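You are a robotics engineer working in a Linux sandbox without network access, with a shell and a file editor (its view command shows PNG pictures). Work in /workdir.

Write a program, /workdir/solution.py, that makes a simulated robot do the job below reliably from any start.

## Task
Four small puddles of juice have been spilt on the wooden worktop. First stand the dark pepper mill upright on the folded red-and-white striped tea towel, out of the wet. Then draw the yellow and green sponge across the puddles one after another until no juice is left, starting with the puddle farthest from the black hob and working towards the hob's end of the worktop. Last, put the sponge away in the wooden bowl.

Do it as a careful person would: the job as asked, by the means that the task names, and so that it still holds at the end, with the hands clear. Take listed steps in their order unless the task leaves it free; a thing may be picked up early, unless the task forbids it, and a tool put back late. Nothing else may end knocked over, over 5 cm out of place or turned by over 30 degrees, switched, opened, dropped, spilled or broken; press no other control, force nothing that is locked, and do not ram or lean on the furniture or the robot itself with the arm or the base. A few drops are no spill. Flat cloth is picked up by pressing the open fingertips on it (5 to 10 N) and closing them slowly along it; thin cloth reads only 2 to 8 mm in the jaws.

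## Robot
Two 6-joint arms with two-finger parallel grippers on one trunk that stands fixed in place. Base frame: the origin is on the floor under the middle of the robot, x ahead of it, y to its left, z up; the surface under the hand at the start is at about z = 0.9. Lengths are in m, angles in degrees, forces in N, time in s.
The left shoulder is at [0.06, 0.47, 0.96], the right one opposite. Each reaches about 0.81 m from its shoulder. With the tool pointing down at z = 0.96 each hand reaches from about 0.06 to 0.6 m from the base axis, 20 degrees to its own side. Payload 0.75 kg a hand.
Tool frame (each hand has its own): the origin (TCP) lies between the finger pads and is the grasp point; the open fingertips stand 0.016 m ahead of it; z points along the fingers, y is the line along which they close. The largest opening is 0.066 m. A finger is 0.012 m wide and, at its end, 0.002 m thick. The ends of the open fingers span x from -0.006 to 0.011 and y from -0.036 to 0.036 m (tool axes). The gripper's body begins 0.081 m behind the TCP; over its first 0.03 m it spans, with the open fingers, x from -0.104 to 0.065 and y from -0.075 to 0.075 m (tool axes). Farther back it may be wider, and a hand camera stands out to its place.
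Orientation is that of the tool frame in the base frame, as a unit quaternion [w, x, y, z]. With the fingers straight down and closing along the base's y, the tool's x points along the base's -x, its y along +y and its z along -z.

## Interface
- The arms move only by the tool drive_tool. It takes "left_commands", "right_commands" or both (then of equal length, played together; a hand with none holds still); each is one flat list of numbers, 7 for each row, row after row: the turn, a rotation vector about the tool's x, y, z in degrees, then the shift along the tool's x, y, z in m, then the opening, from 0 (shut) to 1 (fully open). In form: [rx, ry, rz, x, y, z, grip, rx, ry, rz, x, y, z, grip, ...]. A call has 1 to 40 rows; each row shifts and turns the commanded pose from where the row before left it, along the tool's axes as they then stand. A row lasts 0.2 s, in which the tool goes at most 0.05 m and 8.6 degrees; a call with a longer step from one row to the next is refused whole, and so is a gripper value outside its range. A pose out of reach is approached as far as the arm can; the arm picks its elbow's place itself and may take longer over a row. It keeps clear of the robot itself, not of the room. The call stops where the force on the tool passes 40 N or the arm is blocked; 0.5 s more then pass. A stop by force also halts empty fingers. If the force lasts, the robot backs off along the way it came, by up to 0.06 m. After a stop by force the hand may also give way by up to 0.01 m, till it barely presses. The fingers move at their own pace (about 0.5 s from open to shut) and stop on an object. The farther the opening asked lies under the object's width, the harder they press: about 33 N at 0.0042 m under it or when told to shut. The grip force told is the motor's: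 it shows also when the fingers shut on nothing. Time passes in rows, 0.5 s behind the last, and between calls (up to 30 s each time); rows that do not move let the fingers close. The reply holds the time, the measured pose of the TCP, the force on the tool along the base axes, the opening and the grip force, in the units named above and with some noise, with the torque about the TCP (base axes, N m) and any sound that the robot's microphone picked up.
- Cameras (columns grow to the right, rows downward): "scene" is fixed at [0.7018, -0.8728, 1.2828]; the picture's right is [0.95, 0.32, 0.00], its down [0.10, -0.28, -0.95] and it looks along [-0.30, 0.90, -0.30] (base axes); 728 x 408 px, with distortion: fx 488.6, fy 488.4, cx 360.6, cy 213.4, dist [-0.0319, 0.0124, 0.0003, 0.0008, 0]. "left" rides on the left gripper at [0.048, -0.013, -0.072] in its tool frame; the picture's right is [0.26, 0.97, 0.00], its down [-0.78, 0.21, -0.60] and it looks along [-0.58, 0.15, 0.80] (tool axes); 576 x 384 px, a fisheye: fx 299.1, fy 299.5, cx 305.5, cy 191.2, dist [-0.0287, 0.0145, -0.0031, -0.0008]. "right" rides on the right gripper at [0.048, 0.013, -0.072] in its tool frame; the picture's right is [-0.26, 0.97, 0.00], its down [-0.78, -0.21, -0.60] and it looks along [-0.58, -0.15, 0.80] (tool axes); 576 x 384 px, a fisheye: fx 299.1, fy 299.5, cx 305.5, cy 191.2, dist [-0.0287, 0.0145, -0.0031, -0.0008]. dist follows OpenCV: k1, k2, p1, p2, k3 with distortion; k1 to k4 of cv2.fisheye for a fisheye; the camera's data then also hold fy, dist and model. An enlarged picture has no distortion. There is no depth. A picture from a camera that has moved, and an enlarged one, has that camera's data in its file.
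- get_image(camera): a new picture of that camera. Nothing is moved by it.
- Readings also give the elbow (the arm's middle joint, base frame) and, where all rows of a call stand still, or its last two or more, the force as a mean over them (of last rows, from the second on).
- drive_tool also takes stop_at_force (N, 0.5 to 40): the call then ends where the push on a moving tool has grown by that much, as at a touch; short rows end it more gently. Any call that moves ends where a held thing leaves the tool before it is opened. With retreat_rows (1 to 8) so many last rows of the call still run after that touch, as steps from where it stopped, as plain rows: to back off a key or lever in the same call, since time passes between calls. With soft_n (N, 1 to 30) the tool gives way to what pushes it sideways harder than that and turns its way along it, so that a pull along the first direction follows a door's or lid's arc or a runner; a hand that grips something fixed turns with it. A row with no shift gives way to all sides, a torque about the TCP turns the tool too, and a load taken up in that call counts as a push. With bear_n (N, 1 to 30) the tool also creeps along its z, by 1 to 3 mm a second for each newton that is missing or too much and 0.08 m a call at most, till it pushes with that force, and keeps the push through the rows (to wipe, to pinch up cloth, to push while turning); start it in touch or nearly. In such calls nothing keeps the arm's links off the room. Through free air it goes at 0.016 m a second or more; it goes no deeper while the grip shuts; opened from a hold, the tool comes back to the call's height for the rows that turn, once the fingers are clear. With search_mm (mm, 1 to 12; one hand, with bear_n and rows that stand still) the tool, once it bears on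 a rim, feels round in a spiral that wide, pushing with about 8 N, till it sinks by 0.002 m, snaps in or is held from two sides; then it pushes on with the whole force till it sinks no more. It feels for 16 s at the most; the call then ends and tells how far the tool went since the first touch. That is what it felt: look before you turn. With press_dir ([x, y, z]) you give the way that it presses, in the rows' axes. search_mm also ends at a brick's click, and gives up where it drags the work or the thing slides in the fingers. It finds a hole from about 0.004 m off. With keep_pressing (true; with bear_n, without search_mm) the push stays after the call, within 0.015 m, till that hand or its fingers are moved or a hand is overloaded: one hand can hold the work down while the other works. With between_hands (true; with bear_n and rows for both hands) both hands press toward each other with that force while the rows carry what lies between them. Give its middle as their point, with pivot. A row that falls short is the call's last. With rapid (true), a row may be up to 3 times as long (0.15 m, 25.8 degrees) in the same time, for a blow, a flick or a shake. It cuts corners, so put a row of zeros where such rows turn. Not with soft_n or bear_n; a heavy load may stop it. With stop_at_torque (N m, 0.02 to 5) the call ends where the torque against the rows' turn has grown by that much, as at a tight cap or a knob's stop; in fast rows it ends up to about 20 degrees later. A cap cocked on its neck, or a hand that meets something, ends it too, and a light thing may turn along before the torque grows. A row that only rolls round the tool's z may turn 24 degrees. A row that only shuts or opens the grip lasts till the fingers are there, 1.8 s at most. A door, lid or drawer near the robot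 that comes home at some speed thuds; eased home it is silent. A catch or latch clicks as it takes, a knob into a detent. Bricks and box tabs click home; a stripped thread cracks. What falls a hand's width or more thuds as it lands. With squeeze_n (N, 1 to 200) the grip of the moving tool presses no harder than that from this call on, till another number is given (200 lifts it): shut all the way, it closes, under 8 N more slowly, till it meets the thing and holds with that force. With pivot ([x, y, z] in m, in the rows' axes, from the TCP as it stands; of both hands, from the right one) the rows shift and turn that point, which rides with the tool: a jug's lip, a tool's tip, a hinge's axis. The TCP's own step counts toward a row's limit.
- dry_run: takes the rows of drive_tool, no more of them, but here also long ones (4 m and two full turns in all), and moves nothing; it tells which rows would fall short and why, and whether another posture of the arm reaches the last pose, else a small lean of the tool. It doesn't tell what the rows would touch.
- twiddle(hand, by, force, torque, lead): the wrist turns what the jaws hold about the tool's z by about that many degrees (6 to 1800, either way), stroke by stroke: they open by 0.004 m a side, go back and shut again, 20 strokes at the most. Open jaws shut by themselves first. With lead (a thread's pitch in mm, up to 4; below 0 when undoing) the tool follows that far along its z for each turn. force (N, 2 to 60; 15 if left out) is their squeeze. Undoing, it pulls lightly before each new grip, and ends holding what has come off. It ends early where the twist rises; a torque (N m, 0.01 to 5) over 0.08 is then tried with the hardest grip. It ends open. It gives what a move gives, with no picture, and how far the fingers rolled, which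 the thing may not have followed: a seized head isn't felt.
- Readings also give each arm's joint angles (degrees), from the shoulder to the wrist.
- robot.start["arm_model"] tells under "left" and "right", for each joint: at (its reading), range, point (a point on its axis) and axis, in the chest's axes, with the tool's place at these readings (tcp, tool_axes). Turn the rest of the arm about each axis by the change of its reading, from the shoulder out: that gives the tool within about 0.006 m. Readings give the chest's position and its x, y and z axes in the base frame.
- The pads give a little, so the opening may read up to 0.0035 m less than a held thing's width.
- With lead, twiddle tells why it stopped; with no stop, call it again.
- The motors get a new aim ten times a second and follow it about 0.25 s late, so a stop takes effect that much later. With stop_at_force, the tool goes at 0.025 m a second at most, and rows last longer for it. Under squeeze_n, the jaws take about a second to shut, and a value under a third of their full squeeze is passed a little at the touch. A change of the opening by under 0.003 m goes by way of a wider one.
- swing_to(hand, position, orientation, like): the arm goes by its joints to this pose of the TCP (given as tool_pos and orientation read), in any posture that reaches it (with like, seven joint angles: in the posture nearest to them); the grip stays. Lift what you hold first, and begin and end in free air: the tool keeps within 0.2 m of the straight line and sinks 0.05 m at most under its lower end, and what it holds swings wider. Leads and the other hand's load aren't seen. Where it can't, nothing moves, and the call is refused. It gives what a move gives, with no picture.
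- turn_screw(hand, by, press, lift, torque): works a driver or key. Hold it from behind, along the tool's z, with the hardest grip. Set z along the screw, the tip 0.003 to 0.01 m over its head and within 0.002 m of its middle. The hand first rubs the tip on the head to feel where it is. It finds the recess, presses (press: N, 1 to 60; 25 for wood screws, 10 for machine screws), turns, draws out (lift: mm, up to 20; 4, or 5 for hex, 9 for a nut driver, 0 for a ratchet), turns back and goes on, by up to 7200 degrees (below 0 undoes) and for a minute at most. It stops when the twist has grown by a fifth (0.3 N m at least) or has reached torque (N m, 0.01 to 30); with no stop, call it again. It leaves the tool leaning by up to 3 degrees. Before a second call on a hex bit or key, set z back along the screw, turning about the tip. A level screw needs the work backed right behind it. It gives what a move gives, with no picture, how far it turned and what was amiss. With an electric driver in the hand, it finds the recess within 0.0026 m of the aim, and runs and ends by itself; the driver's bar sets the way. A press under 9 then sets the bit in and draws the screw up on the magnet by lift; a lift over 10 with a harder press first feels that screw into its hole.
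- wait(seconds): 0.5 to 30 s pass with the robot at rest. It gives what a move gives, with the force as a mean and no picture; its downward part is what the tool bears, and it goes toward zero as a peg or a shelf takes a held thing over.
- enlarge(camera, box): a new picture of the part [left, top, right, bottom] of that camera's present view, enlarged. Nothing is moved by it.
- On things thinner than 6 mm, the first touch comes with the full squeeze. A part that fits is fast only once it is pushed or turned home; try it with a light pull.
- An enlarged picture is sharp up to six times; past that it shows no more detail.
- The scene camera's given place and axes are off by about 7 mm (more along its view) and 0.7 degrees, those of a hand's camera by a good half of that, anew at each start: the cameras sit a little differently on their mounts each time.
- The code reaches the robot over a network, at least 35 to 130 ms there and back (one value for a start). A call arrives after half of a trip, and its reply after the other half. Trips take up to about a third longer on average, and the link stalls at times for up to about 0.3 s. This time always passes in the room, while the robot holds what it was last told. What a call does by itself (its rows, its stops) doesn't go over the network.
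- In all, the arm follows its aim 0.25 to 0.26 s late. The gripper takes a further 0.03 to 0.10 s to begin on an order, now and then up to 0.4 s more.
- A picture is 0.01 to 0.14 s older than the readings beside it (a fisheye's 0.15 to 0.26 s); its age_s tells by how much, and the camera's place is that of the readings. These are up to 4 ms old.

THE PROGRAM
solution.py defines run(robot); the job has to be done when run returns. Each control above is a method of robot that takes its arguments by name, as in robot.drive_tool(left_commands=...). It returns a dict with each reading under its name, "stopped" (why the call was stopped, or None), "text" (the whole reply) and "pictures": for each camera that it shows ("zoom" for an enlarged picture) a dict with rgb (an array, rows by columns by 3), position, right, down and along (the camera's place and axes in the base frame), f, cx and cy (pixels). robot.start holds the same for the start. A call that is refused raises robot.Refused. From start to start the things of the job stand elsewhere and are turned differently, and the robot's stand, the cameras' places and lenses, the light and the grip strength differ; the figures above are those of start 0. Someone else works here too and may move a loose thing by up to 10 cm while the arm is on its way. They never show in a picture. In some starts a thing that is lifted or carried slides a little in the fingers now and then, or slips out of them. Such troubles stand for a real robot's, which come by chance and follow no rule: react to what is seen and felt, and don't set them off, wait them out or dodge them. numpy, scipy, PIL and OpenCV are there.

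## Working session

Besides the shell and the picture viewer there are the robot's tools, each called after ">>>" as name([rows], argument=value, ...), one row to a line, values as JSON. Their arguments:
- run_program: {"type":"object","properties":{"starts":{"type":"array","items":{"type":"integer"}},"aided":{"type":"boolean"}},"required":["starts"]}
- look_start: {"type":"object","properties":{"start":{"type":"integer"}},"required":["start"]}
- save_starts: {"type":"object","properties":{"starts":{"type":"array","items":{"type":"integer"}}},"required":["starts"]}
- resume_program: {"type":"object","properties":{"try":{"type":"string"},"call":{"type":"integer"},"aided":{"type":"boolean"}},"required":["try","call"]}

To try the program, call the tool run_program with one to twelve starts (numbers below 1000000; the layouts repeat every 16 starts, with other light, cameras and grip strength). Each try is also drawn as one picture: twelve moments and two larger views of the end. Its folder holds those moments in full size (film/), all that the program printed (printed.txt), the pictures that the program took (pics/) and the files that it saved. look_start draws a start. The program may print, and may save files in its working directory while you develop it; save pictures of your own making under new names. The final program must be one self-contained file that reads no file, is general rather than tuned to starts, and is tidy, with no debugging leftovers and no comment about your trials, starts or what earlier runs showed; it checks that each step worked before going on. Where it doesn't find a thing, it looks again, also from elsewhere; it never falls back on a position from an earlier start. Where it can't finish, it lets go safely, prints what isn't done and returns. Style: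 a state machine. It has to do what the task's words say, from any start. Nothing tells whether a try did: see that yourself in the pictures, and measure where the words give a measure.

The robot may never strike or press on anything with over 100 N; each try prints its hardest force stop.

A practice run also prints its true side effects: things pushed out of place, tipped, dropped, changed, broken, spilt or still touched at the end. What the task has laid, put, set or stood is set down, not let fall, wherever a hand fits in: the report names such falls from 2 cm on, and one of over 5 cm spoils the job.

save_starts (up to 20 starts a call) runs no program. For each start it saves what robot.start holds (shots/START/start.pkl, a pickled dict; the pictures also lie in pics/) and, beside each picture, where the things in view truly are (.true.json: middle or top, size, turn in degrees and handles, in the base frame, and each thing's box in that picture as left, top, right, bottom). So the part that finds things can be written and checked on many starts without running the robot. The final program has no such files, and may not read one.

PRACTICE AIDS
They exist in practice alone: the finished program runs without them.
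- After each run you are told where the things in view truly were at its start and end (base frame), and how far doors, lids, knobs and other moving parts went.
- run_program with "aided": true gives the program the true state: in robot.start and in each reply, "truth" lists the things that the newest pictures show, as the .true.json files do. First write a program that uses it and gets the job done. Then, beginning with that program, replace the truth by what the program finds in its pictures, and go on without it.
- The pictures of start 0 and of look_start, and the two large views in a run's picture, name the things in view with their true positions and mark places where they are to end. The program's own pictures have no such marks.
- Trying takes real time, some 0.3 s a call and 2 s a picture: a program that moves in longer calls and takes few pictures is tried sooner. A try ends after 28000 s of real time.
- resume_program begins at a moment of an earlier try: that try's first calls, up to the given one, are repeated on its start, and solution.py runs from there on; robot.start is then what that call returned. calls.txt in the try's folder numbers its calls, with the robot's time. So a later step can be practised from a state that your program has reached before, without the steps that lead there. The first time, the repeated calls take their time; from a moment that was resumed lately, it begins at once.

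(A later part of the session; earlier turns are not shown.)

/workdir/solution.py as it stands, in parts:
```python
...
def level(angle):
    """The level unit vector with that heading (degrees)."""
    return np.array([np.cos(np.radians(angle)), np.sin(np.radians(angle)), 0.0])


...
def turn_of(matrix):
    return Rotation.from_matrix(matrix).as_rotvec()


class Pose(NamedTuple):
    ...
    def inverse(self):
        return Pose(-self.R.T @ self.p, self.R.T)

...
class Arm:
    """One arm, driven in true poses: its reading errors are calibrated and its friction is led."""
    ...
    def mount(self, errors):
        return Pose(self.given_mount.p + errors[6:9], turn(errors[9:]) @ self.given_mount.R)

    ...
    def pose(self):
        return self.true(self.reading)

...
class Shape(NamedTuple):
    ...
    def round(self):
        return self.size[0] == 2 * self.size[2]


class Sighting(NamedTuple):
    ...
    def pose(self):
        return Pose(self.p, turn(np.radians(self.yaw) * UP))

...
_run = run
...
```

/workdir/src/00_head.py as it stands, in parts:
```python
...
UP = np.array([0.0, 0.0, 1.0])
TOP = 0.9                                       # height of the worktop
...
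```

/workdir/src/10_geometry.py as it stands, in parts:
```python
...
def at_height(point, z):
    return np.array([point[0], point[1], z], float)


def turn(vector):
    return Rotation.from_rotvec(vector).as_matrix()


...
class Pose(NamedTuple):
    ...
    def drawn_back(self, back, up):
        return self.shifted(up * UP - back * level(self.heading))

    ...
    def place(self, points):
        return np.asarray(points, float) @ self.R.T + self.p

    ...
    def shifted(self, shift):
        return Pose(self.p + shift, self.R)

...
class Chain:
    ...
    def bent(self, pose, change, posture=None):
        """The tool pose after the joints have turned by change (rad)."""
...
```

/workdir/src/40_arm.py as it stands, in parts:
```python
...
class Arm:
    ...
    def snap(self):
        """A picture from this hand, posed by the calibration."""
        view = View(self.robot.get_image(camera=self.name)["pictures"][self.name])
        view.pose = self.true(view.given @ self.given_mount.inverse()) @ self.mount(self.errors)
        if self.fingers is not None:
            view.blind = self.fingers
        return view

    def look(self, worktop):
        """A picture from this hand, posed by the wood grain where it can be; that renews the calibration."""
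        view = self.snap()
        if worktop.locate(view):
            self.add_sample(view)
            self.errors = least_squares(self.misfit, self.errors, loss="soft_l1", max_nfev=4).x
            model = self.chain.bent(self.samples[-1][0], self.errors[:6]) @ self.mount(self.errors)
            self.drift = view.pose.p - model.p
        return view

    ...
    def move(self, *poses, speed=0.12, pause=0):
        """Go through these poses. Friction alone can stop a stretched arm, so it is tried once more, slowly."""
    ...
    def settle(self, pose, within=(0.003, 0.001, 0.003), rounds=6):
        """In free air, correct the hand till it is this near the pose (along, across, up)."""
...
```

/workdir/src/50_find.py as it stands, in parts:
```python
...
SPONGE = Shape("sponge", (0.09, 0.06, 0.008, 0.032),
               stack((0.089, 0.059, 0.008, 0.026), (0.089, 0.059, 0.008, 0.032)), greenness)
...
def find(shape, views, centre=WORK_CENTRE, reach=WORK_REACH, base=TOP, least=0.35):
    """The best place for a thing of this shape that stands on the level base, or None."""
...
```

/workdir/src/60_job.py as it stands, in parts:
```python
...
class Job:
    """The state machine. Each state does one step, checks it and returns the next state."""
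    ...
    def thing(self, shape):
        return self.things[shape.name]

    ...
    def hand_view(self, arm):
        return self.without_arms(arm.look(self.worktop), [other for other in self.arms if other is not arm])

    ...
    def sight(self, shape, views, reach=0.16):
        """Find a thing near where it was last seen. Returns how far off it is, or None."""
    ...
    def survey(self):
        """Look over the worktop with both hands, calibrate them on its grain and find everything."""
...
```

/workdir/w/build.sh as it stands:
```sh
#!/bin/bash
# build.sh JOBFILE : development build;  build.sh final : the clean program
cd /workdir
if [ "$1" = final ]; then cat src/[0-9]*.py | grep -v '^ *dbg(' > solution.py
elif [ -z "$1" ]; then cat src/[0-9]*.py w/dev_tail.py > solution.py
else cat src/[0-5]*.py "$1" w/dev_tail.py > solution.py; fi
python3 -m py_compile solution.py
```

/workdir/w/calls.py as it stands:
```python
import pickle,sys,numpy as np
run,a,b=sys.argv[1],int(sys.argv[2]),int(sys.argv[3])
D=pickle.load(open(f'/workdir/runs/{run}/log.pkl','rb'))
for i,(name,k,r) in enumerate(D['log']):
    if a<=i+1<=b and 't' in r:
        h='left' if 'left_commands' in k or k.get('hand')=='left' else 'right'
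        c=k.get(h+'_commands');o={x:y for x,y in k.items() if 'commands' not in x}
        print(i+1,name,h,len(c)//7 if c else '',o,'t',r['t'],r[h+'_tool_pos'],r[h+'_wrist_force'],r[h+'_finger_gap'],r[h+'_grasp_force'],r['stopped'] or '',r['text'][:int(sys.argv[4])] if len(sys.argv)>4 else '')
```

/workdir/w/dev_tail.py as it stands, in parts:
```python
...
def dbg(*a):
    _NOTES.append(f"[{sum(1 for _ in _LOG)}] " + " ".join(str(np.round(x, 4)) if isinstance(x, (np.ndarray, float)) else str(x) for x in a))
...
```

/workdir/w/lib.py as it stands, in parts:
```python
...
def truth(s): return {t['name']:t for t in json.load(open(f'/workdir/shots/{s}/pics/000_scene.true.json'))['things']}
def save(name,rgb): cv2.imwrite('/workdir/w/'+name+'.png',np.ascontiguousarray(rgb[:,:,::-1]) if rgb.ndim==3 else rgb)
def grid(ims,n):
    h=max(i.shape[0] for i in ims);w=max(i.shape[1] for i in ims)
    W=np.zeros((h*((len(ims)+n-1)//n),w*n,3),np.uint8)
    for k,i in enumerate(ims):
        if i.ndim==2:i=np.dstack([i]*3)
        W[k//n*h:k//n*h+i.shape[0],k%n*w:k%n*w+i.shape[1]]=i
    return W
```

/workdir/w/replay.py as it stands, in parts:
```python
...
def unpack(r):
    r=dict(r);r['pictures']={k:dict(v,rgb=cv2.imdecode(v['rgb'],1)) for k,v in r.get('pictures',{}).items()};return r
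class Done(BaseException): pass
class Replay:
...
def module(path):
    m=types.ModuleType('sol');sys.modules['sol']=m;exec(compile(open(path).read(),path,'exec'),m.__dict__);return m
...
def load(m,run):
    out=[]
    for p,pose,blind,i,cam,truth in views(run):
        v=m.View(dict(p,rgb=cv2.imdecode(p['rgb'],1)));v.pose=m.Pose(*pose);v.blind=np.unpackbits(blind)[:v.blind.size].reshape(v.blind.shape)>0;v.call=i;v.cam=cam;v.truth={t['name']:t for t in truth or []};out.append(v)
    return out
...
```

View /workdir/w/a.png

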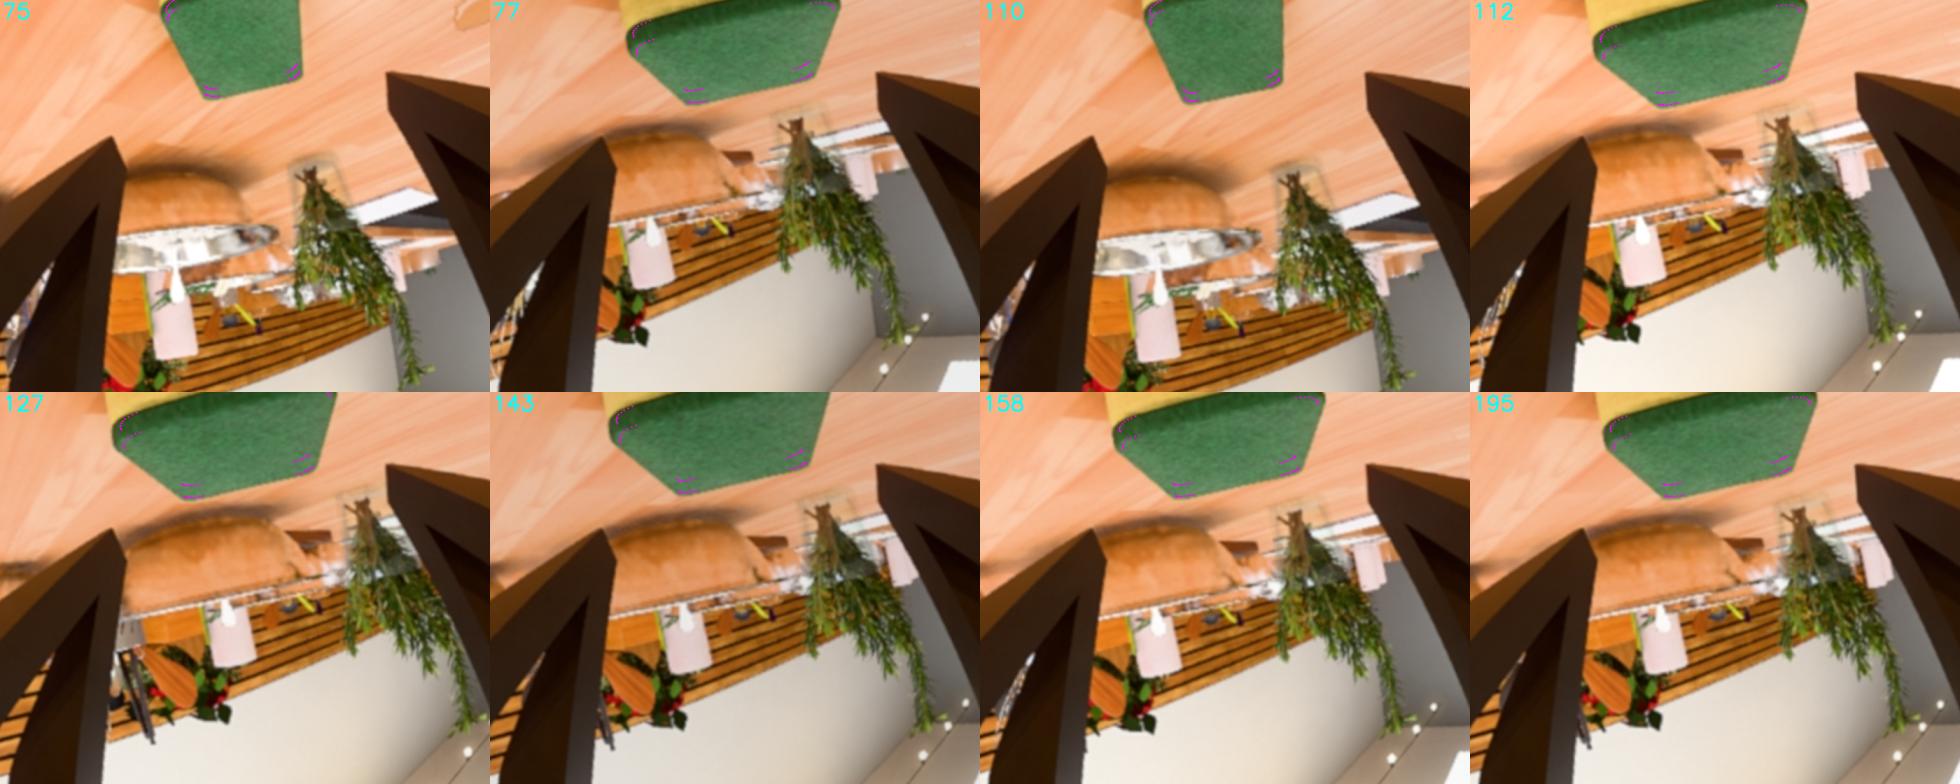

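```bash
cd /workdir/w; cat > t_d.py <<'E'
import replay,sys,numpy as np
run=sys.argv[1]
m=replay.module(f'/workdir/runs/{run}/solution.py');r=replay.Replay(run);m._LOG=r.log
look=m.Arm.look
def spy(s,w):
    n=len(s.samples);before=s.pose
    v=look(s,w)
    tcp=v.pose@s.mount(s.errors).inverse();p=s.pose
    F=np.array([m.level(p.heading),p.R[:,1],m.UP])
    print(r.i,s.name,len(s.samples)>n,'z %.3f'%p.p[2],'tcp-model',(F@(tcp.p-p.p)*1000).round(1),'rot',np.degrees(F@m.turn_of(tcp.R@p.R.T)).round(2),'vs before',(F@(tcp.p-before.p)*1000).round(1),'drift',(F@s.drift*1000).round(1),np.degrees(s.errors[:6]).round(2),np.round(s.joints),flush=True)
    if r.i>int(sys.argv[2]): raise replay.Done()
    return v
m.Arm.look=spy
try: m._run(r)
except replay.Done: pass
E
python3 t_d.py 010_start13 200
```

```text
30 left True z 1.049 tcp-model [0.  0.1 0. ] rot [0.09 0.01 0.13] vs before [-1.3  0.  -0.4] drift [-1.1 -0.1 -0.1] [-1.16  0.09 -0.37  2.17  0.27  0.96] [ 19.  -1.   0. 104.   1.  35.   1.]
32 left True z 0.989 tcp-model [-0.2  0.1  0.1] rot [ 0.14 -0.06  0.06] vs before [ 0.1  0.2 -0.2] drift [-0.7 -0.1 -0.2] [-1.15  0.08 -0.3   2.18  0.2   0.96] [18. 13.  0. 97.  2. 28.  0.]
43 right True z 1.152 tcp-model [ 0.8 -0.5  0.1] rot [-0.05 -0.01  0.01] vs before [0.2 0.8 0.2] drift [-0.6  1.2  0.2] [ 0.08  0.01 -0.1  -0.65  1.82  0.49] [67. -9.  0. 90.  3. 63. -4.]
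58 left True z 1.103 tcp-model [-0.1  0.   0.2] rot [ 0.15 -0.05  0.14] vs before [-0.2 -0.2  0.3] drift [-0.7 -0.3 -0. ] [-1.15  0.07 -0.28  2.18  0.2   0.97] [ 16. -34.   0. 116.   3.  73.   0.]
59 right True z 1.152 tcp-model [3.1 0.2 2.3] rot [-0.04 -0.49  0.14] vs before [3.1 0.6 2.5] drift [-0.5  1.5  0.3] [ 0.1  -0.   -0.08 -0.68  1.8   0.49] [67. -9.  0. 90.  3. 63. -4.]
63 right True z 1.032 tcp-model [ 0.5 -0.3  0. ] rot [-0.04 -0.18  0.02] vs before [ 1.7 -3.3 -0.5] drift [-0.2 -1.6 -0.1] [ 0.05  0.02 -0.1  -0.67  1.82  0.44] [ 46.  32.   0.  56. -10.  53.  17.]
65 right True z 0.981 tcp-model [ 0.5 -0.4 -0.7] rot [-0.09  0.    0.07] vs before [ 0.2 -1.5 -0.5] drift [-0.5 -2.   0.1] [-0.01  0.02 -0.09 -0.64  1.83  0.39] [ 47.  38.   0.  69. -53.  14.  59.]
73 right True z 1.035 tcp-model [ 0.4 -0.4  0. ] rot [-0.11 -0.06 -0.07] vs before [ 0.7  1.2 -1. ] drift [ 0.1 -0.3 -0.7] [-0.02  0.04 -0.1  -0.65  1.84  0.37] [ 53.  36.   0.  50. -21.  62.  37.]
75 right True z 1.035 tcp-model [ 0.8 -0.6  0. ] rot [ 0.14 -0.1   0.03] vs before [ 0.1 -1.1  0.7] drift [-0.7 -0.5  0.1] [-0.06  0.04 -0.07 -0.62  1.79  0.34] [ 38.  32.   0.  56.  14.  54. -22.]
77 right True z 0.975 tcp-model [ 0.6 -0.9 -0.2] rot [ 0.02 -0.11  0.02] vs before [ 0.6 -1.9 -0.2] drift [-0.7 -0.9  0.2] [-0.1   0.04 -0.04 -0.58  1.73  0.29] [ 38.  34.   0.  71.  35.  24. -42.]
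93 left True z 1.153 tcp-model [-0.  -0.2 -0.1] rot [-0.06  0.06  0.05] vs before [0.4 0.4 0.1] drift [-0.2  0.   0.2] [-1.15  0.08 -0.3   2.17  0.22  0.97] [ 36. -35.   0. 106.   2.  86.   2.]
102 left True z 1.152 tcp-model [ 0.3 -0.4 -1.9] rot [0.01 0.22 0.01] vs before [ 0.6 -0.4 -2. ] drift [0.2 0.  0.1] [-1.14  0.08 -0.31  2.17  0.23  0.97] [ 36. -35.   0. 106.   2.  86.   2.]
110 right True z 1.034 tcp-model [ 1.2 -0.8 -0.2] rot [ 0.1  -0.11 -0.  ] vs before [ 1.2  0.  -0.2] drift [-0.6 -0.1  0.2] [-0.11  0.03 -0.03 -0.57  1.73  0.28] [ 39.  32.   0.  57.  13.  54. -21.]
112 right True z 0.974 tcp-model [ 0.8 -0.5 -0.1] rot [-0.   -0.06 -0.07] vs before [ 0.9 -1.3 -0.3] drift [-0.4 -0.5  0. ] [-0.13  0.03 -0.02 -0.55  1.7   0.26] [ 39.  34.   0.  73.  31.  22. -38.]
grip_sponge: the sponge slipped out of the fingers
122 right True z 1.149 tcp-model [ 0.5 -0.3 -0.2] rot [-0.03 -0.09 -0.08] vs before [ 0.6  1.6 -0. ] drift [-0.2  1.3  0.2] [-0.13  0.03 -0.02 -0.55  1.7   0.25] [44. -4.  0. 81.  0. 76.  0.]
125 right True z 1.033 tcp-model [ 0.9 -0.3 -0.1] rot [-0.02 -0.08  0.06] vs before [ 1.  -1.9 -0.2] drift [-0.2 -0.2  0. ] [-0.14  0.03 -0.02 -0.55  1.7   0.25] [43. 31.  0. 58.  2. 52. -2.]
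127 right True z 0.974 tcp-model [ 0.4 -0.3  0.1] rot [-0.04 -0.1   0.02] vs before [ 0.6 -0.9  0.1] drift [ 0.  -0.8 -0. ] [-0.15  0.03 -0.02 -0.54  1.7   0.24] [43. 33.  0. 74.  4. 18. -4.]
grip_sponge: the sponge slipped out of the fingers
138 right True z 1.151 tcp-model [ 0.6 -0.6  0.1] rot [ 0.03 -0.02 -0.01] vs before [0.2 1.4 0.1] drift [-0.4  1.3 -0.1] [-0.15  0.03 -0.02 -0.54  1.7   0.23] [43. -5.  0. 82.  0. 76.  0.]
141 right True z 1.035 tcp-model [ 0.8 -0.5  0. ] rot [ 0.03  0.09 -0.03] vs before [ 0.7 -1.8  0.2] drift [-0.2  0.   0.1] [-0.15  0.03 -0.01 -0.54  1.7   0.23] [ 41.  31.   0.  58.   7.  52. -11.]
143 right True z 0.976 tcp-model [ 0.5 -0.5 -0.2] rot [-0.03 -0.08  0.02] vs before [ 0.7 -1.3 -0.1] drift [-0.1 -0.7  0.2] [-0.16  0.03 -0.01 -0.54  1.7   0.23] [ 41.  32.   0.  74.  21.  20. -25.]
grip_sponge: the sponge slipped out of the fingers
153 right True z 1.153 tcp-model [ 0.5 -0.6  0.2] rot [0.1  0.01 0.02] vs before [ 0.4  1.4 -0.1] drift [-0.1  1.3 -0.1] [-0.16  0.03 -0.01 -0.53  1.7   0.22] [44. -5.  0. 82.  0. 77. -0.]
156 right True z 1.033 tcp-model [ 0.8 -0.4  0.1] rot [ 0.01 -0.05 -0.02] vs before [ 0.7 -1.9  0.2] drift [ 0.  -0.2 -0.1] [-0.16  0.03 -0.01 -0.53  1.7   0.22] [ 40.  29.   0.  62.  11.  51. -18.]
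158 right True z 0.975 tcp-model [ 0.5 -0.5 -0.2] rot [-0.09 -0.   -0.04] vs before [ 0.4 -1.1 -0.2] drift [-0.1 -0.7  0. ] [-0.17  0.03 -0.02 -0.52  1.7   0.21] [ 40.  31.   0.  76.  30.  20. -36.]
176 left True z 1.151 tcp-model [-0.1 -0.   0.1] rot [ 0.06 -0.09  0.06] vs before [-0.2 -0.1  0.2] drift [ 0.1 -0.   0.2] [-1.14  0.09 -0.32  2.16  0.24  0.97] [ 36. -35.   0. 107.   1.  86.   2.]
185 left True z 1.151 tcp-model [ 0.1 -0.4 -2.1] rot [ 0.15  0.16 -0.06] vs before [-0.  -0.3 -2.1] drift [-0.1  0.   0.2] [-1.14  0.1  -0.33  2.16  0.24  0.97] [ 36. -35.   0. 107.   1.  86.   2.]
193 right True z 1.035 tcp-model [ 0.9 -0.6  0.1] rot [ 0.05 -0.08  0.01] vs before [ 0.8 -0.   0. ] drift [-0.1 -0.2 -0. ] [-0.17  0.03 -0.02 -0.52  1.7   0.21] [ 40.  28.   0.  62.  10.  51. -16.]
195 right True z 0.974 tcp-model [ 0.4 -0.2 -0.3] rot [-0.04 -0.    0.03] vs before [ 0.7 -1.   0.2] drift [ 0.1 -1.   0.4] [-0.17  0.03 -0.02 -0.53  1.7   0.21] [ 41.  31.   0.  77.  24.  19. -28.]
wipe: the sponge slipped out of the fingers
205 right True z 1.150 tcp-model [ 1.1 -0.5  0.2] rot [0.03 0.08 0.02] vs before [ 1.2  2.  -0.3] drift [-0.1  1.5 -0.1] [-0.18  0.03 -0.02 -0.52  1.7   0.2 ] [63. -5.  0. 82.  0. 73.  0.]
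```

```bash
cd /workdir/w; python3 calls.py 010_start13 76 84 | cut -c1-200;  python3 calls.py 010_start13 157 165| cut -c1-200; python3 calls.py 010_start13 195 201| cut -c1-200; cat > t_g.py <<'E'
from lib import *
import replay,sys
D=pickle.load(open(f'/workdir/runs/010_start13/log.pkl','rb'))
ims=[]
for c in (84,88,165,171,200,112):
    r=replay.unpack(D['log'][c-1][2]); im=r['pictures']['right']['rgb'].copy()
    im=cv2.rotate(im,cv2.ROTATE_180)
    cv2.putText(im,str(c),(3,26),0,1,(0,255,255),2);ims.append(im)
save('a',grid(ims,3))
E
python3 t_g.py
```

```text
76 drive_tool right 8 {} t 153.7 [0.5546, -0.0226, 0.9791] [3.9, 2.6, 5.4] 0.066 0.0  
78 drive_tool right 5 {} t 155.9 [0.5713, 0.0069, 0.96] [-20.0, -16.1, -1.3] 0.066 0.0  
79 drive_tool right 6 {} t 157.7 [0.5767, 0.0155, 0.9323] [-19.7, -14.2, 3.0] 0.066 0.1  
80 drive_tool right 1 {} t 159.0 [0.5775, 0.0173, 0.9345] [9.3, 8.1, 1.6] 0.0456 4.7 stopped in row 1 (right hand): the held thing left the tool; the commanded pose is now the measured one 
81 swing_to right  {'hand': 'right', 'position': [0.579083066339201, 0.018616175547080616, 0.9584400050543622], 'orientation': [0.4330747704224585, -0.4121431255133039, 0.7715809117139026, 0.217364173
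82 drive_tool right 1 {} t 160.5 [0.5776, 0.017, 0.9345] [-2.2, -1.5, -1.8] 0.0456 5.5  
83 drive_tool right 4 {} t 161.9 [0.5729, 0.0119, 0.9554] [21.2, 17.9, -4.8] 0.0456 5.4  
157 drive_tool right 8 {} t 296.6 [0.5404, -0.0268, 0.9792] [2.4, 1.9, 6.4] 0.0663 0.1  
159 drive_tool right 5 {} t 299.3 [0.559, 0.002, 0.9599] [-19.4, -15.3, -1.8] 0.0663 0.1  
160 drive_tool right 6 {} t 301.1 [0.5661, 0.0108, 0.9305] [-17.0, -14.0, 2.8] 0.0663 0.0  
161 drive_tool right 1 {} t 302.4 [0.5665, 0.0109, 0.931] [-10.7, -7.9, -0.2] 0.0458 5.0 stopped in row 1 (right hand): the held thing left the tool; the commanded pose is now the measured one 
162 swing_to right  {'hand': 'right', 'position': [0.5682515300862501, 0.012420895580464664, 0.9542366352629681], 'orientation': [0.43359228155034235, -0.3886917186247815, 0.7866712510592531, 0.205097
163 drive_tool right 1 {} t 303.9 [0.5662, 0.0113, 0.9315] [-8.4, -6.9, -1.8] 0.0445 6.2  
164 drive_tool right 4 {} t 305.3 [0.562, 0.0064, 0.9565] [18.9, 16.4, -4.8] 0.0445 6.1  
196 drive_tool right 5 {} t 367.1 [0.5587, 0.0037, 0.9613] [-19.1, -16.1, -1.8] 0.0652 0.1  
197 drive_tool right 6 {} t 368.9 [0.5679, 0.0126, 0.9367] [-16.1, -13.4, 5.6] 0.0658 0.5  
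198 drive_tool right 1 {} t 369.9 [0.5687, 0.0135, 0.9378] [-14.2, -11.9, 5.6] 0.0449 4.8  
199 drive_tool right 4 {} t 371.3 [0.5619, 0.0079, 0.9579] [19.6, 14.8, -5.6] 0.0444 2.1  
201 drive_tool right 16 {} t 376.2 [0.3941, 0.1889, 0.9583] [-13.7, -31.4, -2.7] 0.0444 1.9  
```

View /workdir/w/a.png

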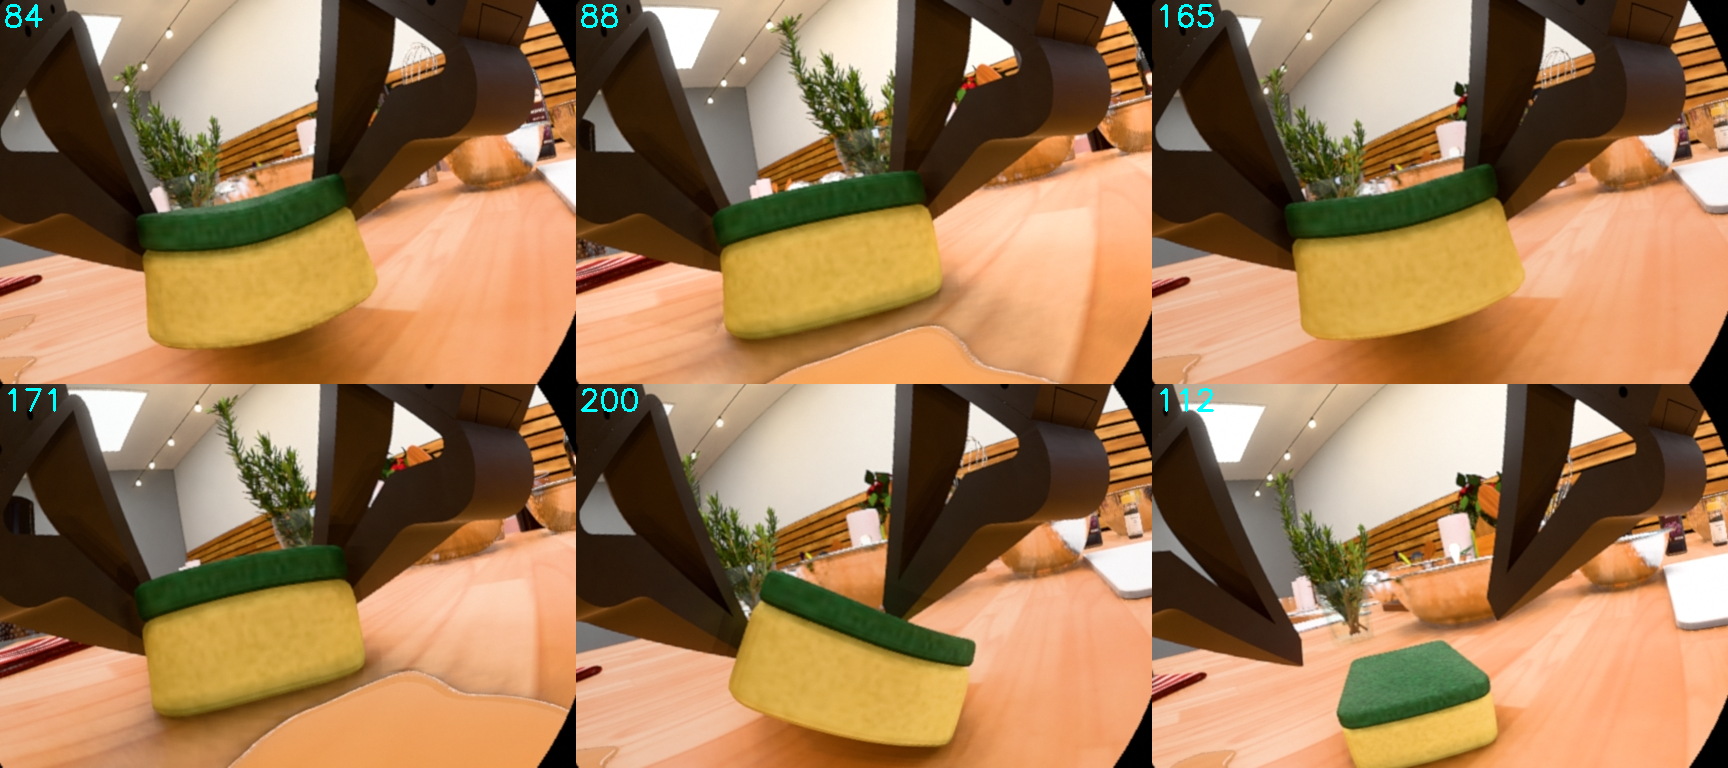

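```bash
cd /workdir; python3 - <<'E'
import re
p='src/40_arm.py';s=open(p).read()
s=s.replace("""            model = self.chain.bent(self.samples[-1][0], self.errors[:6]) @ self.mount(self.errors)
            self.drift = view.pose.p - model.p
""","""            model = self.chain.bent(self.samples[-1][0], self.errors[:6])
            self.drift = (view.pose @ self.mount(self.errors).inverse()).p - model.p
""")
open(p,'w').write(s)
E
cat src/60_job.py > w/job3.py; cat >> w/job3.py <<'E'

def run(robot):
    job = Job(robot); job.survey(); job.mill_done = True
    st = job.approach_sponge
    while st != job.grip_sponge: st = st()
    arm, hold, _ = job.plan
    for lat in (0, 1.5, -1.5, 3, -3, 0):
        arm.move((job.thing(SPONGE).pose @ hold).drawn_back(0.045, 0.05), speed=0.08, pause=2)
        job.sight(SPONGE, [job.hand_view(arm)])
        grip = job.thing(SPONGE).pose @ hold
        grip = grip.shifted(lat / 1000 * grip.R[:, 1])
        F = np.array([level(grip.heading), grip.R[:, 1], UP])
        def rel():
            v = arm.snap(); s = find(SPONGE, [v], job.thing(SPONGE).p, 0.03, least=0)
            return F @ (arm.pose.p - job.thing(SPONGE).p) * 1000, s and (F @ (arm.pose.p - s.p) * 1000).round(1), s and round(s.yaw - arm.pose.heading, 1), s and round(s.quality, 2), robot.truth["sponge"]["centre"], arm.squeeze
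        arm.move(grip.drawn_back(0.005, 0.027), speed=0.05)
        arm.settle(grip.drawn_back(0.005, 0.027))
        dbg("HOVER", lat, grip.tilt, *rel())
        arm.move(grip, speed=0.04, pause=1)
        dbg("DOWN", lat, *rel())
        arm.move(grip.drawn_back(0.005, 0.03), speed=0.05)
E
w/build.sh w/job3.py
```

```text
(no output)
```

>>> run_program(starts=[7,13], aided=true)

```text
start 7: the program ran to its end; ended at 163 s after 86 calls; force stops 0; side effects: sponge is still touched; picture: runs/011_start7/film.png
truly, at the start (base frame, m): pepper mill middle [0.582, 0.222, 0.937], turned -40.0 degrees; folded tea towel middle [0.423, 0.383, 0.908], turned 159.0 degrees; sponge middle [0.577, -0.051, 0.916]; wooden bowl middle [0.585, -0.23, 0.931], turned -90.0 degrees
truly, at the end (base frame, m): pepper mill middle [0.582, 0.222, 0.937], turned -40.0 degrees; folded tea towel middle [0.423, 0.383, 0.908], turned 159.0 degrees; sponge middle [0.574, -0.047, 0.921]; wooden bowl middle [0.585, -0.23, 0.931], turned -90.0 degrees; head of the pepper mill middle [0.582, 0.222, 1.004], turned to 0.0 degrees (shut 0.0, open 360.0); big steel bowl of curd cheese middle [0.823, 0.143, 0.942], turned -90.0 degrees; faceted glass middle [0.672, 0.263, 0.948], turned -40.0 degrees; tied bunch of rosemary middle [0.659, 0.273, 1.055], turned -89.0 degrees; front white chopping board middle [0.843, -0.275, 0.904], turned -90.0 degrees; steel bowl of chopped herbs middle [0.94, -0.081, 0.935], turned -90.0 degrees; tablespoon in the cheese middle [0.903, 0.219, 0.966], turned -144.0 degrees
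truly, parts that move: head of the pepper mill turns from 0 (shut) to 360 (open) degrees: 0 at the start, 0 to 0 on the way, 0 at the end; kitchen scale tare button slides from 0 (shut) to 2 (open) mm: -0 at the start, -0 to -0 on the way, -0 at the end

start 13: the program ran to its end; ended at 147 s after 84 calls; force stops 0; side effects: none; picture: runs/011_start13/film.png
truly, at the start (base frame, m): pepper mill middle [0.632, 0.272, 0.937], turned -40.0 degrees; folded tea towel middle [0.385, 0.37, 0.908], turned -49.0 degrees; sponge middle [0.617, 0.036, 0.916]; wooden bowl middle [0.635, -0.222, 0.931], turned -81.0 degrees; kitchen scale tare button middle [0.584, -0.525, 0.919], slid to -0.0 (shut 0.0, open 0.002); ramekin middle [0.62, -0.66, 0.923], turned -90.0 degrees; kitchen scale middle [0.67, -0.47, 0.909], turned -90.0 degrees
truly, at the end (base frame, m): pepper mill middle [0.632, 0.272, 0.937], turned -40.0 degrees; folded tea towel middle [0.385, 0.37, 0.908], turned -49.0 degrees; sponge middle [0.601, 0.038, 0.916]; wooden bowl middle [0.635, -0.222, 0.931], turned -81.0 degrees; top of the pepper mill middle [0.632, 0.272, 0.972], turned -40.0 degrees; head of the pepper mill middle [0.632, 0.272, 1.004], turned to 0.0 degrees (shut 0.0, open 360.0); faceted glass middle [0.722, 0.313, 0.948], turned -40.0 degrees; big steel bowl of curd cheese middle [0.873, 0.194, 0.942], turned -90.0 degrees; tied bunch of rosemary middle [0.709, 0.323, 1.055], turned -89.0 degrees; front white chopping board middle [0.893, -0.225, 0.904], turned -90.0 degrees; steel bowl of chopped herbs middle [0.99, -0.031, 0.935], turned -90.0 degrees; tablespoon in the cheese middle [0.953, 0.27, 0.966], turned -144.0 degrees
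truly, parts that move: kitchen scale tare button slides from 0 (shut) to 2 (open) mm: -0 at the start, -0 to -0 on the way, -0 at the end; head of the pepper mill turns from 0 (shut) to 360 (open) degrees: 0 at the start, 0 to 0 on the way, 0 at the end
```

```bash
cd /workdir; grep -hE "HOVER|DOWN|plan|Trace|Error" runs/011*/notes.txt | cut -c1-200
```

```text
[27] plan 1.0801 right [0.6048 0.028  0.9445] 32.325 64.0 (array([0.574, 0.03 , 0.944]), 20.184674736792093)
[40] plan 0.5583 right [0.5821 0.0126 0.928 ] 56.9063 54.0 None
[46] HOVER 0 54.0 [-28.1133   0.3953  52.6422] [-27.    0.2  52.6] -0.0 0.96 [0.6, 0.035, 0.916] 0.0
[48] DOWN 0 [-22.5026   1.0452  24.2061] [-13.4 -11.   24.2] 33.8 1.0 [0.6, 0.035, 0.916] 0.0
[53] HOVER 1.5 54.0 [-26.7263   0.8951  52.7054] [-26.2   0.6  52.7] -0.3 0.96 [0.6, 0.036, 0.916] 0.2
[55] DOWN 1.5 [-20.5878   1.9289  25.8899] [-12.9  -5.9  25.9] 23.7 1.0 [0.6, 0.037, 0.916] 0.0
[60] HOVER -1.5 54.0 [-25.3632  -0.9436  53.6458] [-24.3  -1.5  53.6] 0.2 0.95 [0.599, 0.037, 0.916] 0.1
[62] DOWN -1.5 [-18.6269   1.7913  32.9098] [-33.2 -22.3  32.9] -26.0 0.48 [0.598, 0.039, 0.92] 0.1
[67] HOVER 3 54.0 [-27.6148   2.0955  52.4501] [-26.6   1.4  52.5] -0.3 0.95 [0.6, 0.037, 0.916] 0.1
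[69] DOWN 3 [-21.0933   1.0065  30.4933] [-19.7  42.5  30.5] -283.1 0.47 [0.602, 0.037, 0.919] 0.0
[74] HOVER -3 54.0 [-26.6915  -2.9091  52.2102] [-25.5  -3.1  52.2] -0.1 0.96 [0.6, 0.038, 0.916] 0.0
[76] DOWN -3 [-20.0344   1.5086  28.8606] [-10.7 -51.4  28.9] 848.8 0.32 [0.597, 0.041, 0.921] 0.2
[81] HOVER 0 54.0 [-2.82748e+01 -2.00000e-02  5.23278e+01] [-27.4  -0.4  52.3] -0.3 0.95 [0.601, 0.038, 0.916] 0.0
[83] DOWN 0 [-21.9476  -0.1153  25.0492] [-16.3   6.5  25. ] 142.1 0.86 [0.601, 0.038, 0.916] 0.0
[27] plan 1.2392 right [ 0.5699 -0.056   0.9445] 18.8342 64.0 (array([ 0.57 , -0.053,  0.944]), -6.7245468688864625)
[40] plan 0.0671 right [ 0.5724 -0.0568  0.928 ] 21.2648 46.0 None
[46] HOVER 0 46.0 [-13.2783  -0.1375  53.3073] [-13.4  -0.6  53.3] -0.0 0.96 [0.58, -0.052, 0.916] 0.1
[48] DOWN 0 [-8.9377 -0.5417 24.0104] [-6.7 -0.2 24. ] 0.6 1.0 [0.58, -0.052, 0.916] 0.0
[53] HOVER 1.5 46.0 [-13.634    1.751   53.0814] [-15.1   0.9  53.1] -0.0 0.84 [0.58, -0.053, 0.916] 0.1
[55] DOWN 1.5 [-6.7127 -2.4102 30.3394] [-43.4  52.7  30.3] 1.3 0.37 [0.584, -0.057, 0.923] 0.0
[60] HOVER -1.5 46.0 [-11.3982  -1.1108  54.7748] [-13.1   0.6  54.8] -0.2 0.79 [0.572, -0.044, 0.916] 0.2
[62] DOWN -1.5 [-7.1144 -0.1919 31.0536] [-10.9  -5.9  31.1] 125.8 0.52 [0.572, -0.042, 0.919] 0.1
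[67] HOVER 3 46.0 [-12.6228   3.2593  53.4162] [-13.4   2.1  53.4] -1.0 0.8 [0.572, -0.044, 0.916] 0.1
[69] DOWN 3 [-6.6388 -1.2689 30.2905] [-38.1  39.9  30.3] 9.8 0.4 [0.576, -0.048, 0.922] 0.0
[75] HOVER -3 46.0 [-13.2416  -3.717   53.7083] [-13.   -3.   53.7] 0.1 0.96 [0.572, -0.044, 0.916] 0.1
[77] DOWN -3 [-7.2052 -1.5546 32.2809] [-17.1  -4.6  32.3] -53.1 0.56 [0.572, -0.041, 0.919] 0.1
[83] HOVER 0 46.0 [-13.5304   0.2277  52.4217] [-12.8   0.2  52.4] -0.4 0.96 [0.572, -0.044, 0.916] 0.0
[85] DOWN 0 [-7.333   1.2881 30.5099] [-21.6 -13.9  30.5] -39.2 0.58 [0.571, -0.04, 0.921] 0.1
```

```bash
cd /workdir; cat src/60_job.py > w/job3.py; cat >> w/job3.py <<'E'

def straddle(grip, side=1):
    tip = Pose(np.array([0.011, side * 0.033, 0.016]), np.eye(3))
    corner = grip @ tip
    def pose(outside, z, roll):
        p = at_height(corner.p + side * outside * grip.R[:, 1], TOP + SPONGE.height + z)
        return Pose(p, grip.R @ turn(np.radians(-side * roll) * UP)) @ tip.inverse()
    return [pose(0.004, 0.008, 12), pose(0.004, -0.005, 12), pose(-0.003, -0.005, 12), pose(-0.005, -0.006, 0),
            grip.shifted(-side * 0.005 * grip.R[:, 1])]

def run(robot):
    job = Job(robot); job.survey(); job.mill_done = True
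    st = job.approach_sponge
    while st != job.grip_sponge: st = st()
    arm, hold, _ = job.plan
    for lat, side in ((0, 1), (1.5, -1), (-1.5, 1), (3, -1), (3, 1), (-3, -1), (-3, 1), (0, -1)):
        arm.move((job.thing(SPONGE).pose @ hold).drawn_back(0.045, 0.05), speed=0.08, pause=2)
        job.sight(SPONGE, [job.hand_view(arm)])
        grip = job.thing(SPONGE).pose @ hold
        grip = grip.shifted(lat / 1000 * grip.R[:, 1])
        F = np.array([level(grip.heading), grip.R[:, 1], UP])
        way = straddle(grip, side)
        errs = []
        for pose in way:
            arm.move(pose, speed=0.03)
            errs.append((F @ (arm.pose.p - pose.p) * 1000).round(1).tolist()[1:])
        before = robot.truth["sponge"]["centre"]
        arm.snap()
        dbg("DOWN", lat, side, errs, before, robot.truth["sponge"]["centre"], [round(x, 3) for x in way[1].place([[0.011, 0.033, 0.016], [0.011, -0.033, 0.016]])[:, 2].tolist()])
        arm.move(way[-1].drawn_back(0.005, 0.03), speed=0.05)
E
w/build.sh w/job3.py
```

```text
(no output)
```

>>> run_program(starts=[7,13], aided=true)

```text
start 7: the program ran to its end; ended at 217 s after 114 calls; force stops 0; side effects: none; picture: runs/012_start7/film.png
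truly, at the start (base frame, m): pepper mill middle [0.582, 0.222, 0.937], turned -40.0 degrees; folded tea towel middle [0.423, 0.383, 0.908], turned 159.0 degrees; sponge middle [0.577, -0.051, 0.916]; wooden bowl middle [0.585, -0.23, 0.931], turned -90.0 degrees
truly, at the end (base frame, m): pepper mill middle [0.582, 0.222, 0.937], turned -40.0 degrees; folded tea towel middle [0.423, 0.383, 0.908], turned 159.0 degrees; sponge middle [0.584, -0.049, 0.916]; wooden bowl middle [0.585, -0.23, 0.931], turned -90.0 degrees; top of the pepper mill middle [0.582, 0.222, 0.972], turned -40.0 degrees; head of the pepper mill middle [0.582, 0.222, 1.004], turned to 0.0 degrees (shut 0.0, open 360.0); big steel bowl of curd cheese middle [0.823, 0.143, 0.942], turned -90.0 degrees; faceted glass middle [0.672, 0.263, 0.948], turned -40.0 degrees; tied bunch of rosemary middle [0.659, 0.273, 1.055], turned -89.0 degrees; front white chopping board middle [0.843, -0.275, 0.904], turned -90.0 degrees; steel bowl of chopped herbs middle [0.94, -0.081, 0.935], turned -90.0 degrees; tablespoon in the cheese middle [0.903, 0.219, 0.966], turned -144.0 degrees
truly, parts that move: head of the pepper mill turns from 0 (shut) to 360 (open) degrees: 0 at the start, 0 to 0 on the way, 0 at the end; kitchen scale tare button slides from 0 (shut) to 2 (open) mm: -0 at the start, -0 to -0 on the way, -0 at the end

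start 13: the program ran to its end; ended at 201 s after 114 calls; force stops 0; side effects: none; picture: runs/012_start13/film.png
truly, at the start (base frame, m): pepper mill middle [0.632, 0.272, 0.937], turned -40.0 degrees; folded tea towel middle [0.385, 0.37, 0.908], turned -49.0 degrees; sponge middle [0.617, 0.036, 0.916]; wooden bowl middle [0.635, -0.222, 0.931], turned -81.0 degrees; kitchen scale tare button middle [0.584, -0.525, 0.919], slid to -0.0 (shut 0.0, open 0.002); ramekin middle [0.62, -0.66, 0.923], turned -90.0 degrees; kitchen scale middle [0.67, -0.47, 0.909], turned -90.0 degrees
truly, at the end (base frame, m): pepper mill middle [0.632, 0.272, 0.937], turned -40.0 degrees; folded tea towel middle [0.385, 0.37, 0.908], turned -49.0 degrees; sponge middle [0.592, 0.015, 0.916]; wooden bowl middle [0.635, -0.222, 0.931], turned -81.0 degrees; top of the pepper mill middle [0.632, 0.272, 0.972], turned -40.0 degrees; head of the pepper mill middle [0.632, 0.272, 1.004], turned to 0.0 degrees (shut 0.0, open 360.0); faceted glass middle [0.722, 0.313, 0.948], turned -40.0 degrees; big steel bowl of curd cheese middle [0.873, 0.194, 0.942], turned -90.0 degrees; tied bunch of rosemary middle [0.709, 0.323, 1.055], turned -89.0 degrees; front white chopping board middle [0.893, -0.225, 0.904], turned -90.0 degrees; steel bowl of chopped herbs middle [0.99, -0.031, 0.935], turned -90.0 degrees
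truly, parts that move: kitchen scale tare button slides from 0 (shut) to 2 (open) mm: -0 at the start, -0 to -0 on the way, -0 at the end; head of the pepper mill turns from 0 (shut) to 360 (open) degrees: 0 at the start, 0 to 0 on the way, 0 at the end
```

```bash
cd /workdir; grep -hE "HOVER|DOWN|plan|Trace|Error|STOP" runs/012*/notes.txt | cut -c1-220
```

```text
[27] plan 1.0812 right [0.6049 0.0282 0.9445] 32.3294 64.0 (array([0.574, 0.03 , 0.944]), 20.22968081872842)
[40] plan 0.4847 right [0.5777 0.0125 0.928 ] 55.856 54.0 None
[50] DOWN 0 1 [[0.3, -2.5], [0.7, -4.2], [0.6, -2.5], [-0.2, -4.2], [-1.3, -3.0]] [0.601, 0.033, 0.916] [0.601, 0.033, 0.916] [0.927, 0.938]
[59] DOWN 1.5 -1 [[0.2, -2.6], [-0.0, -2.0], [0.0, -0.8], [1.7, -0.3], [1.8, -1.0]] [0.59, 0.028, 0.916] [0.59, 0.028, 0.916] [0.938, 0.927]
[68] DOWN -1.5 1 [[1.5, -1.7], [2.4, -2.1], [1.1, -1.3], [0.8, -6.3], [-0.3, -3.2]] [0.6, 0.021, 0.916] [0.6, 0.021, 0.916] [0.927, 0.938]
[77] DOWN 3 -1 [[1.3, -2.2], [1.8, -3.5], [0.1, -0.7], [0.1, -0.8], [0.7, -1.5]] [0.594, 0.025, 0.916] [0.594, 0.025, 0.916] [0.938, 0.927]
[86] DOWN 3 1 [[-0.5, -2.2], [1.9, -3.8], [0.9, -2.0], [-0.5, -5.2], [-1.8, 4.0]] [0.595, 0.015, 0.92] [0.595, 0.015, 0.92] [0.927, 0.938]
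[95] DOWN -3 -1 [[-0.1, -3.1], [1.4, -3.0], [0.0, -1.9], [0.4, 0.4], [0.6, -3.1]] [0.588, 0.013, 0.916] [0.588, 0.013, 0.916] [0.938, 0.927]
[104] DOWN -3 1 [[-1.1, -2.8], [0.2, -4.6], [0.4, -1.8], [0.2, -4.8], [-0.7, 0.7]] [0.594, 0.012, 0.917] [0.594, 0.012, 0.917] [0.927, 0.938]
[113] DOWN 0 -1 [[-0.8, -1.9], [-0.6, -3.3], [-1.6, -1.7], [-0.2, 0.7], [0.6, 1.7]] [0.592, 0.015, 0.917] [0.592, 0.015, 0.917] [0.938, 0.927]
[27] plan 1.2392 right [ 0.5699 -0.0561  0.9445] 18.8292 64.0 (array([ 0.57 , -0.053,  0.944]), -6.719939284163385)
[40] plan 0.0564 right [ 0.5723 -0.0572  0.928 ] 21.5197 46.0 None
[50] DOWN 0 1 [[0.2, -2.5], [-0.9, -3.8], [1.1, 0.3], [0.6, 1.0], [0.3, -3.0]] [0.582, -0.056, 0.916] [0.582, -0.056, 0.916] [0.927, 0.937]
[59] DOWN 1.5 -1 [[0.5, -2.1], [-1.2, -3.6], [-0.3, -1.4], [0.5, -3.1], [1.0, -1.7]] [0.582, -0.052, 0.916] [0.582, -0.052, 0.916] [0.937, 0.927]
[68] DOWN -1.5 1 [[0.9, -1.8], [0.1, -3.7], [1.2, -0.8], [0.4, -0.0], [0.5, -2.9]] [0.585, -0.057, 0.916] [0.585, -0.057, 0.916] [0.927, 0.937]
[77] DOWN 3 -1 [[1.0, -2.5], [0.7, -3.4], [-0.3, -1.6], [0.5, -1.4], [1.0, -1.9]] [0.583, -0.05, 0.916] [0.583, -0.05, 0.916] [0.937, 0.927]
[86] DOWN 3 1 [[1.4, -1.5], [1.1, -4.1], [1.2, 0.0], [0.5, 1.2], [0.3, -2.9]] [0.584, -0.051, 0.916] [0.584, -0.051, 0.916] [0.927, 0.937]
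[95] DOWN -3 -1 [[0.9, -1.6], [-0.7, -2.0], [1.2, -0.5], [0.6, -3.4], [1.2, -2.8]] [0.583, -0.049, 0.916] [0.583, -0.049, 0.916] [0.937, 0.927]
[104] DOWN -3 1 [[0.7, -1.8], [0.1, -3.9], [2.1, -0.1], [1.3, 1.2], [0.8, -1.6]] [0.586, -0.054, 0.916] [0.586, -0.054, 0.916] [0.927, 0.937]
[113] DOWN 0 -1 [[1.2, -2.2], [0.7, -2.4], [1.3, -1.1], [1.5, -3.0], [1.7, -3.0]] [0.584, -0.049, 0.916] [0.584, -0.049, 0.916] [0.937, 0.927]
```

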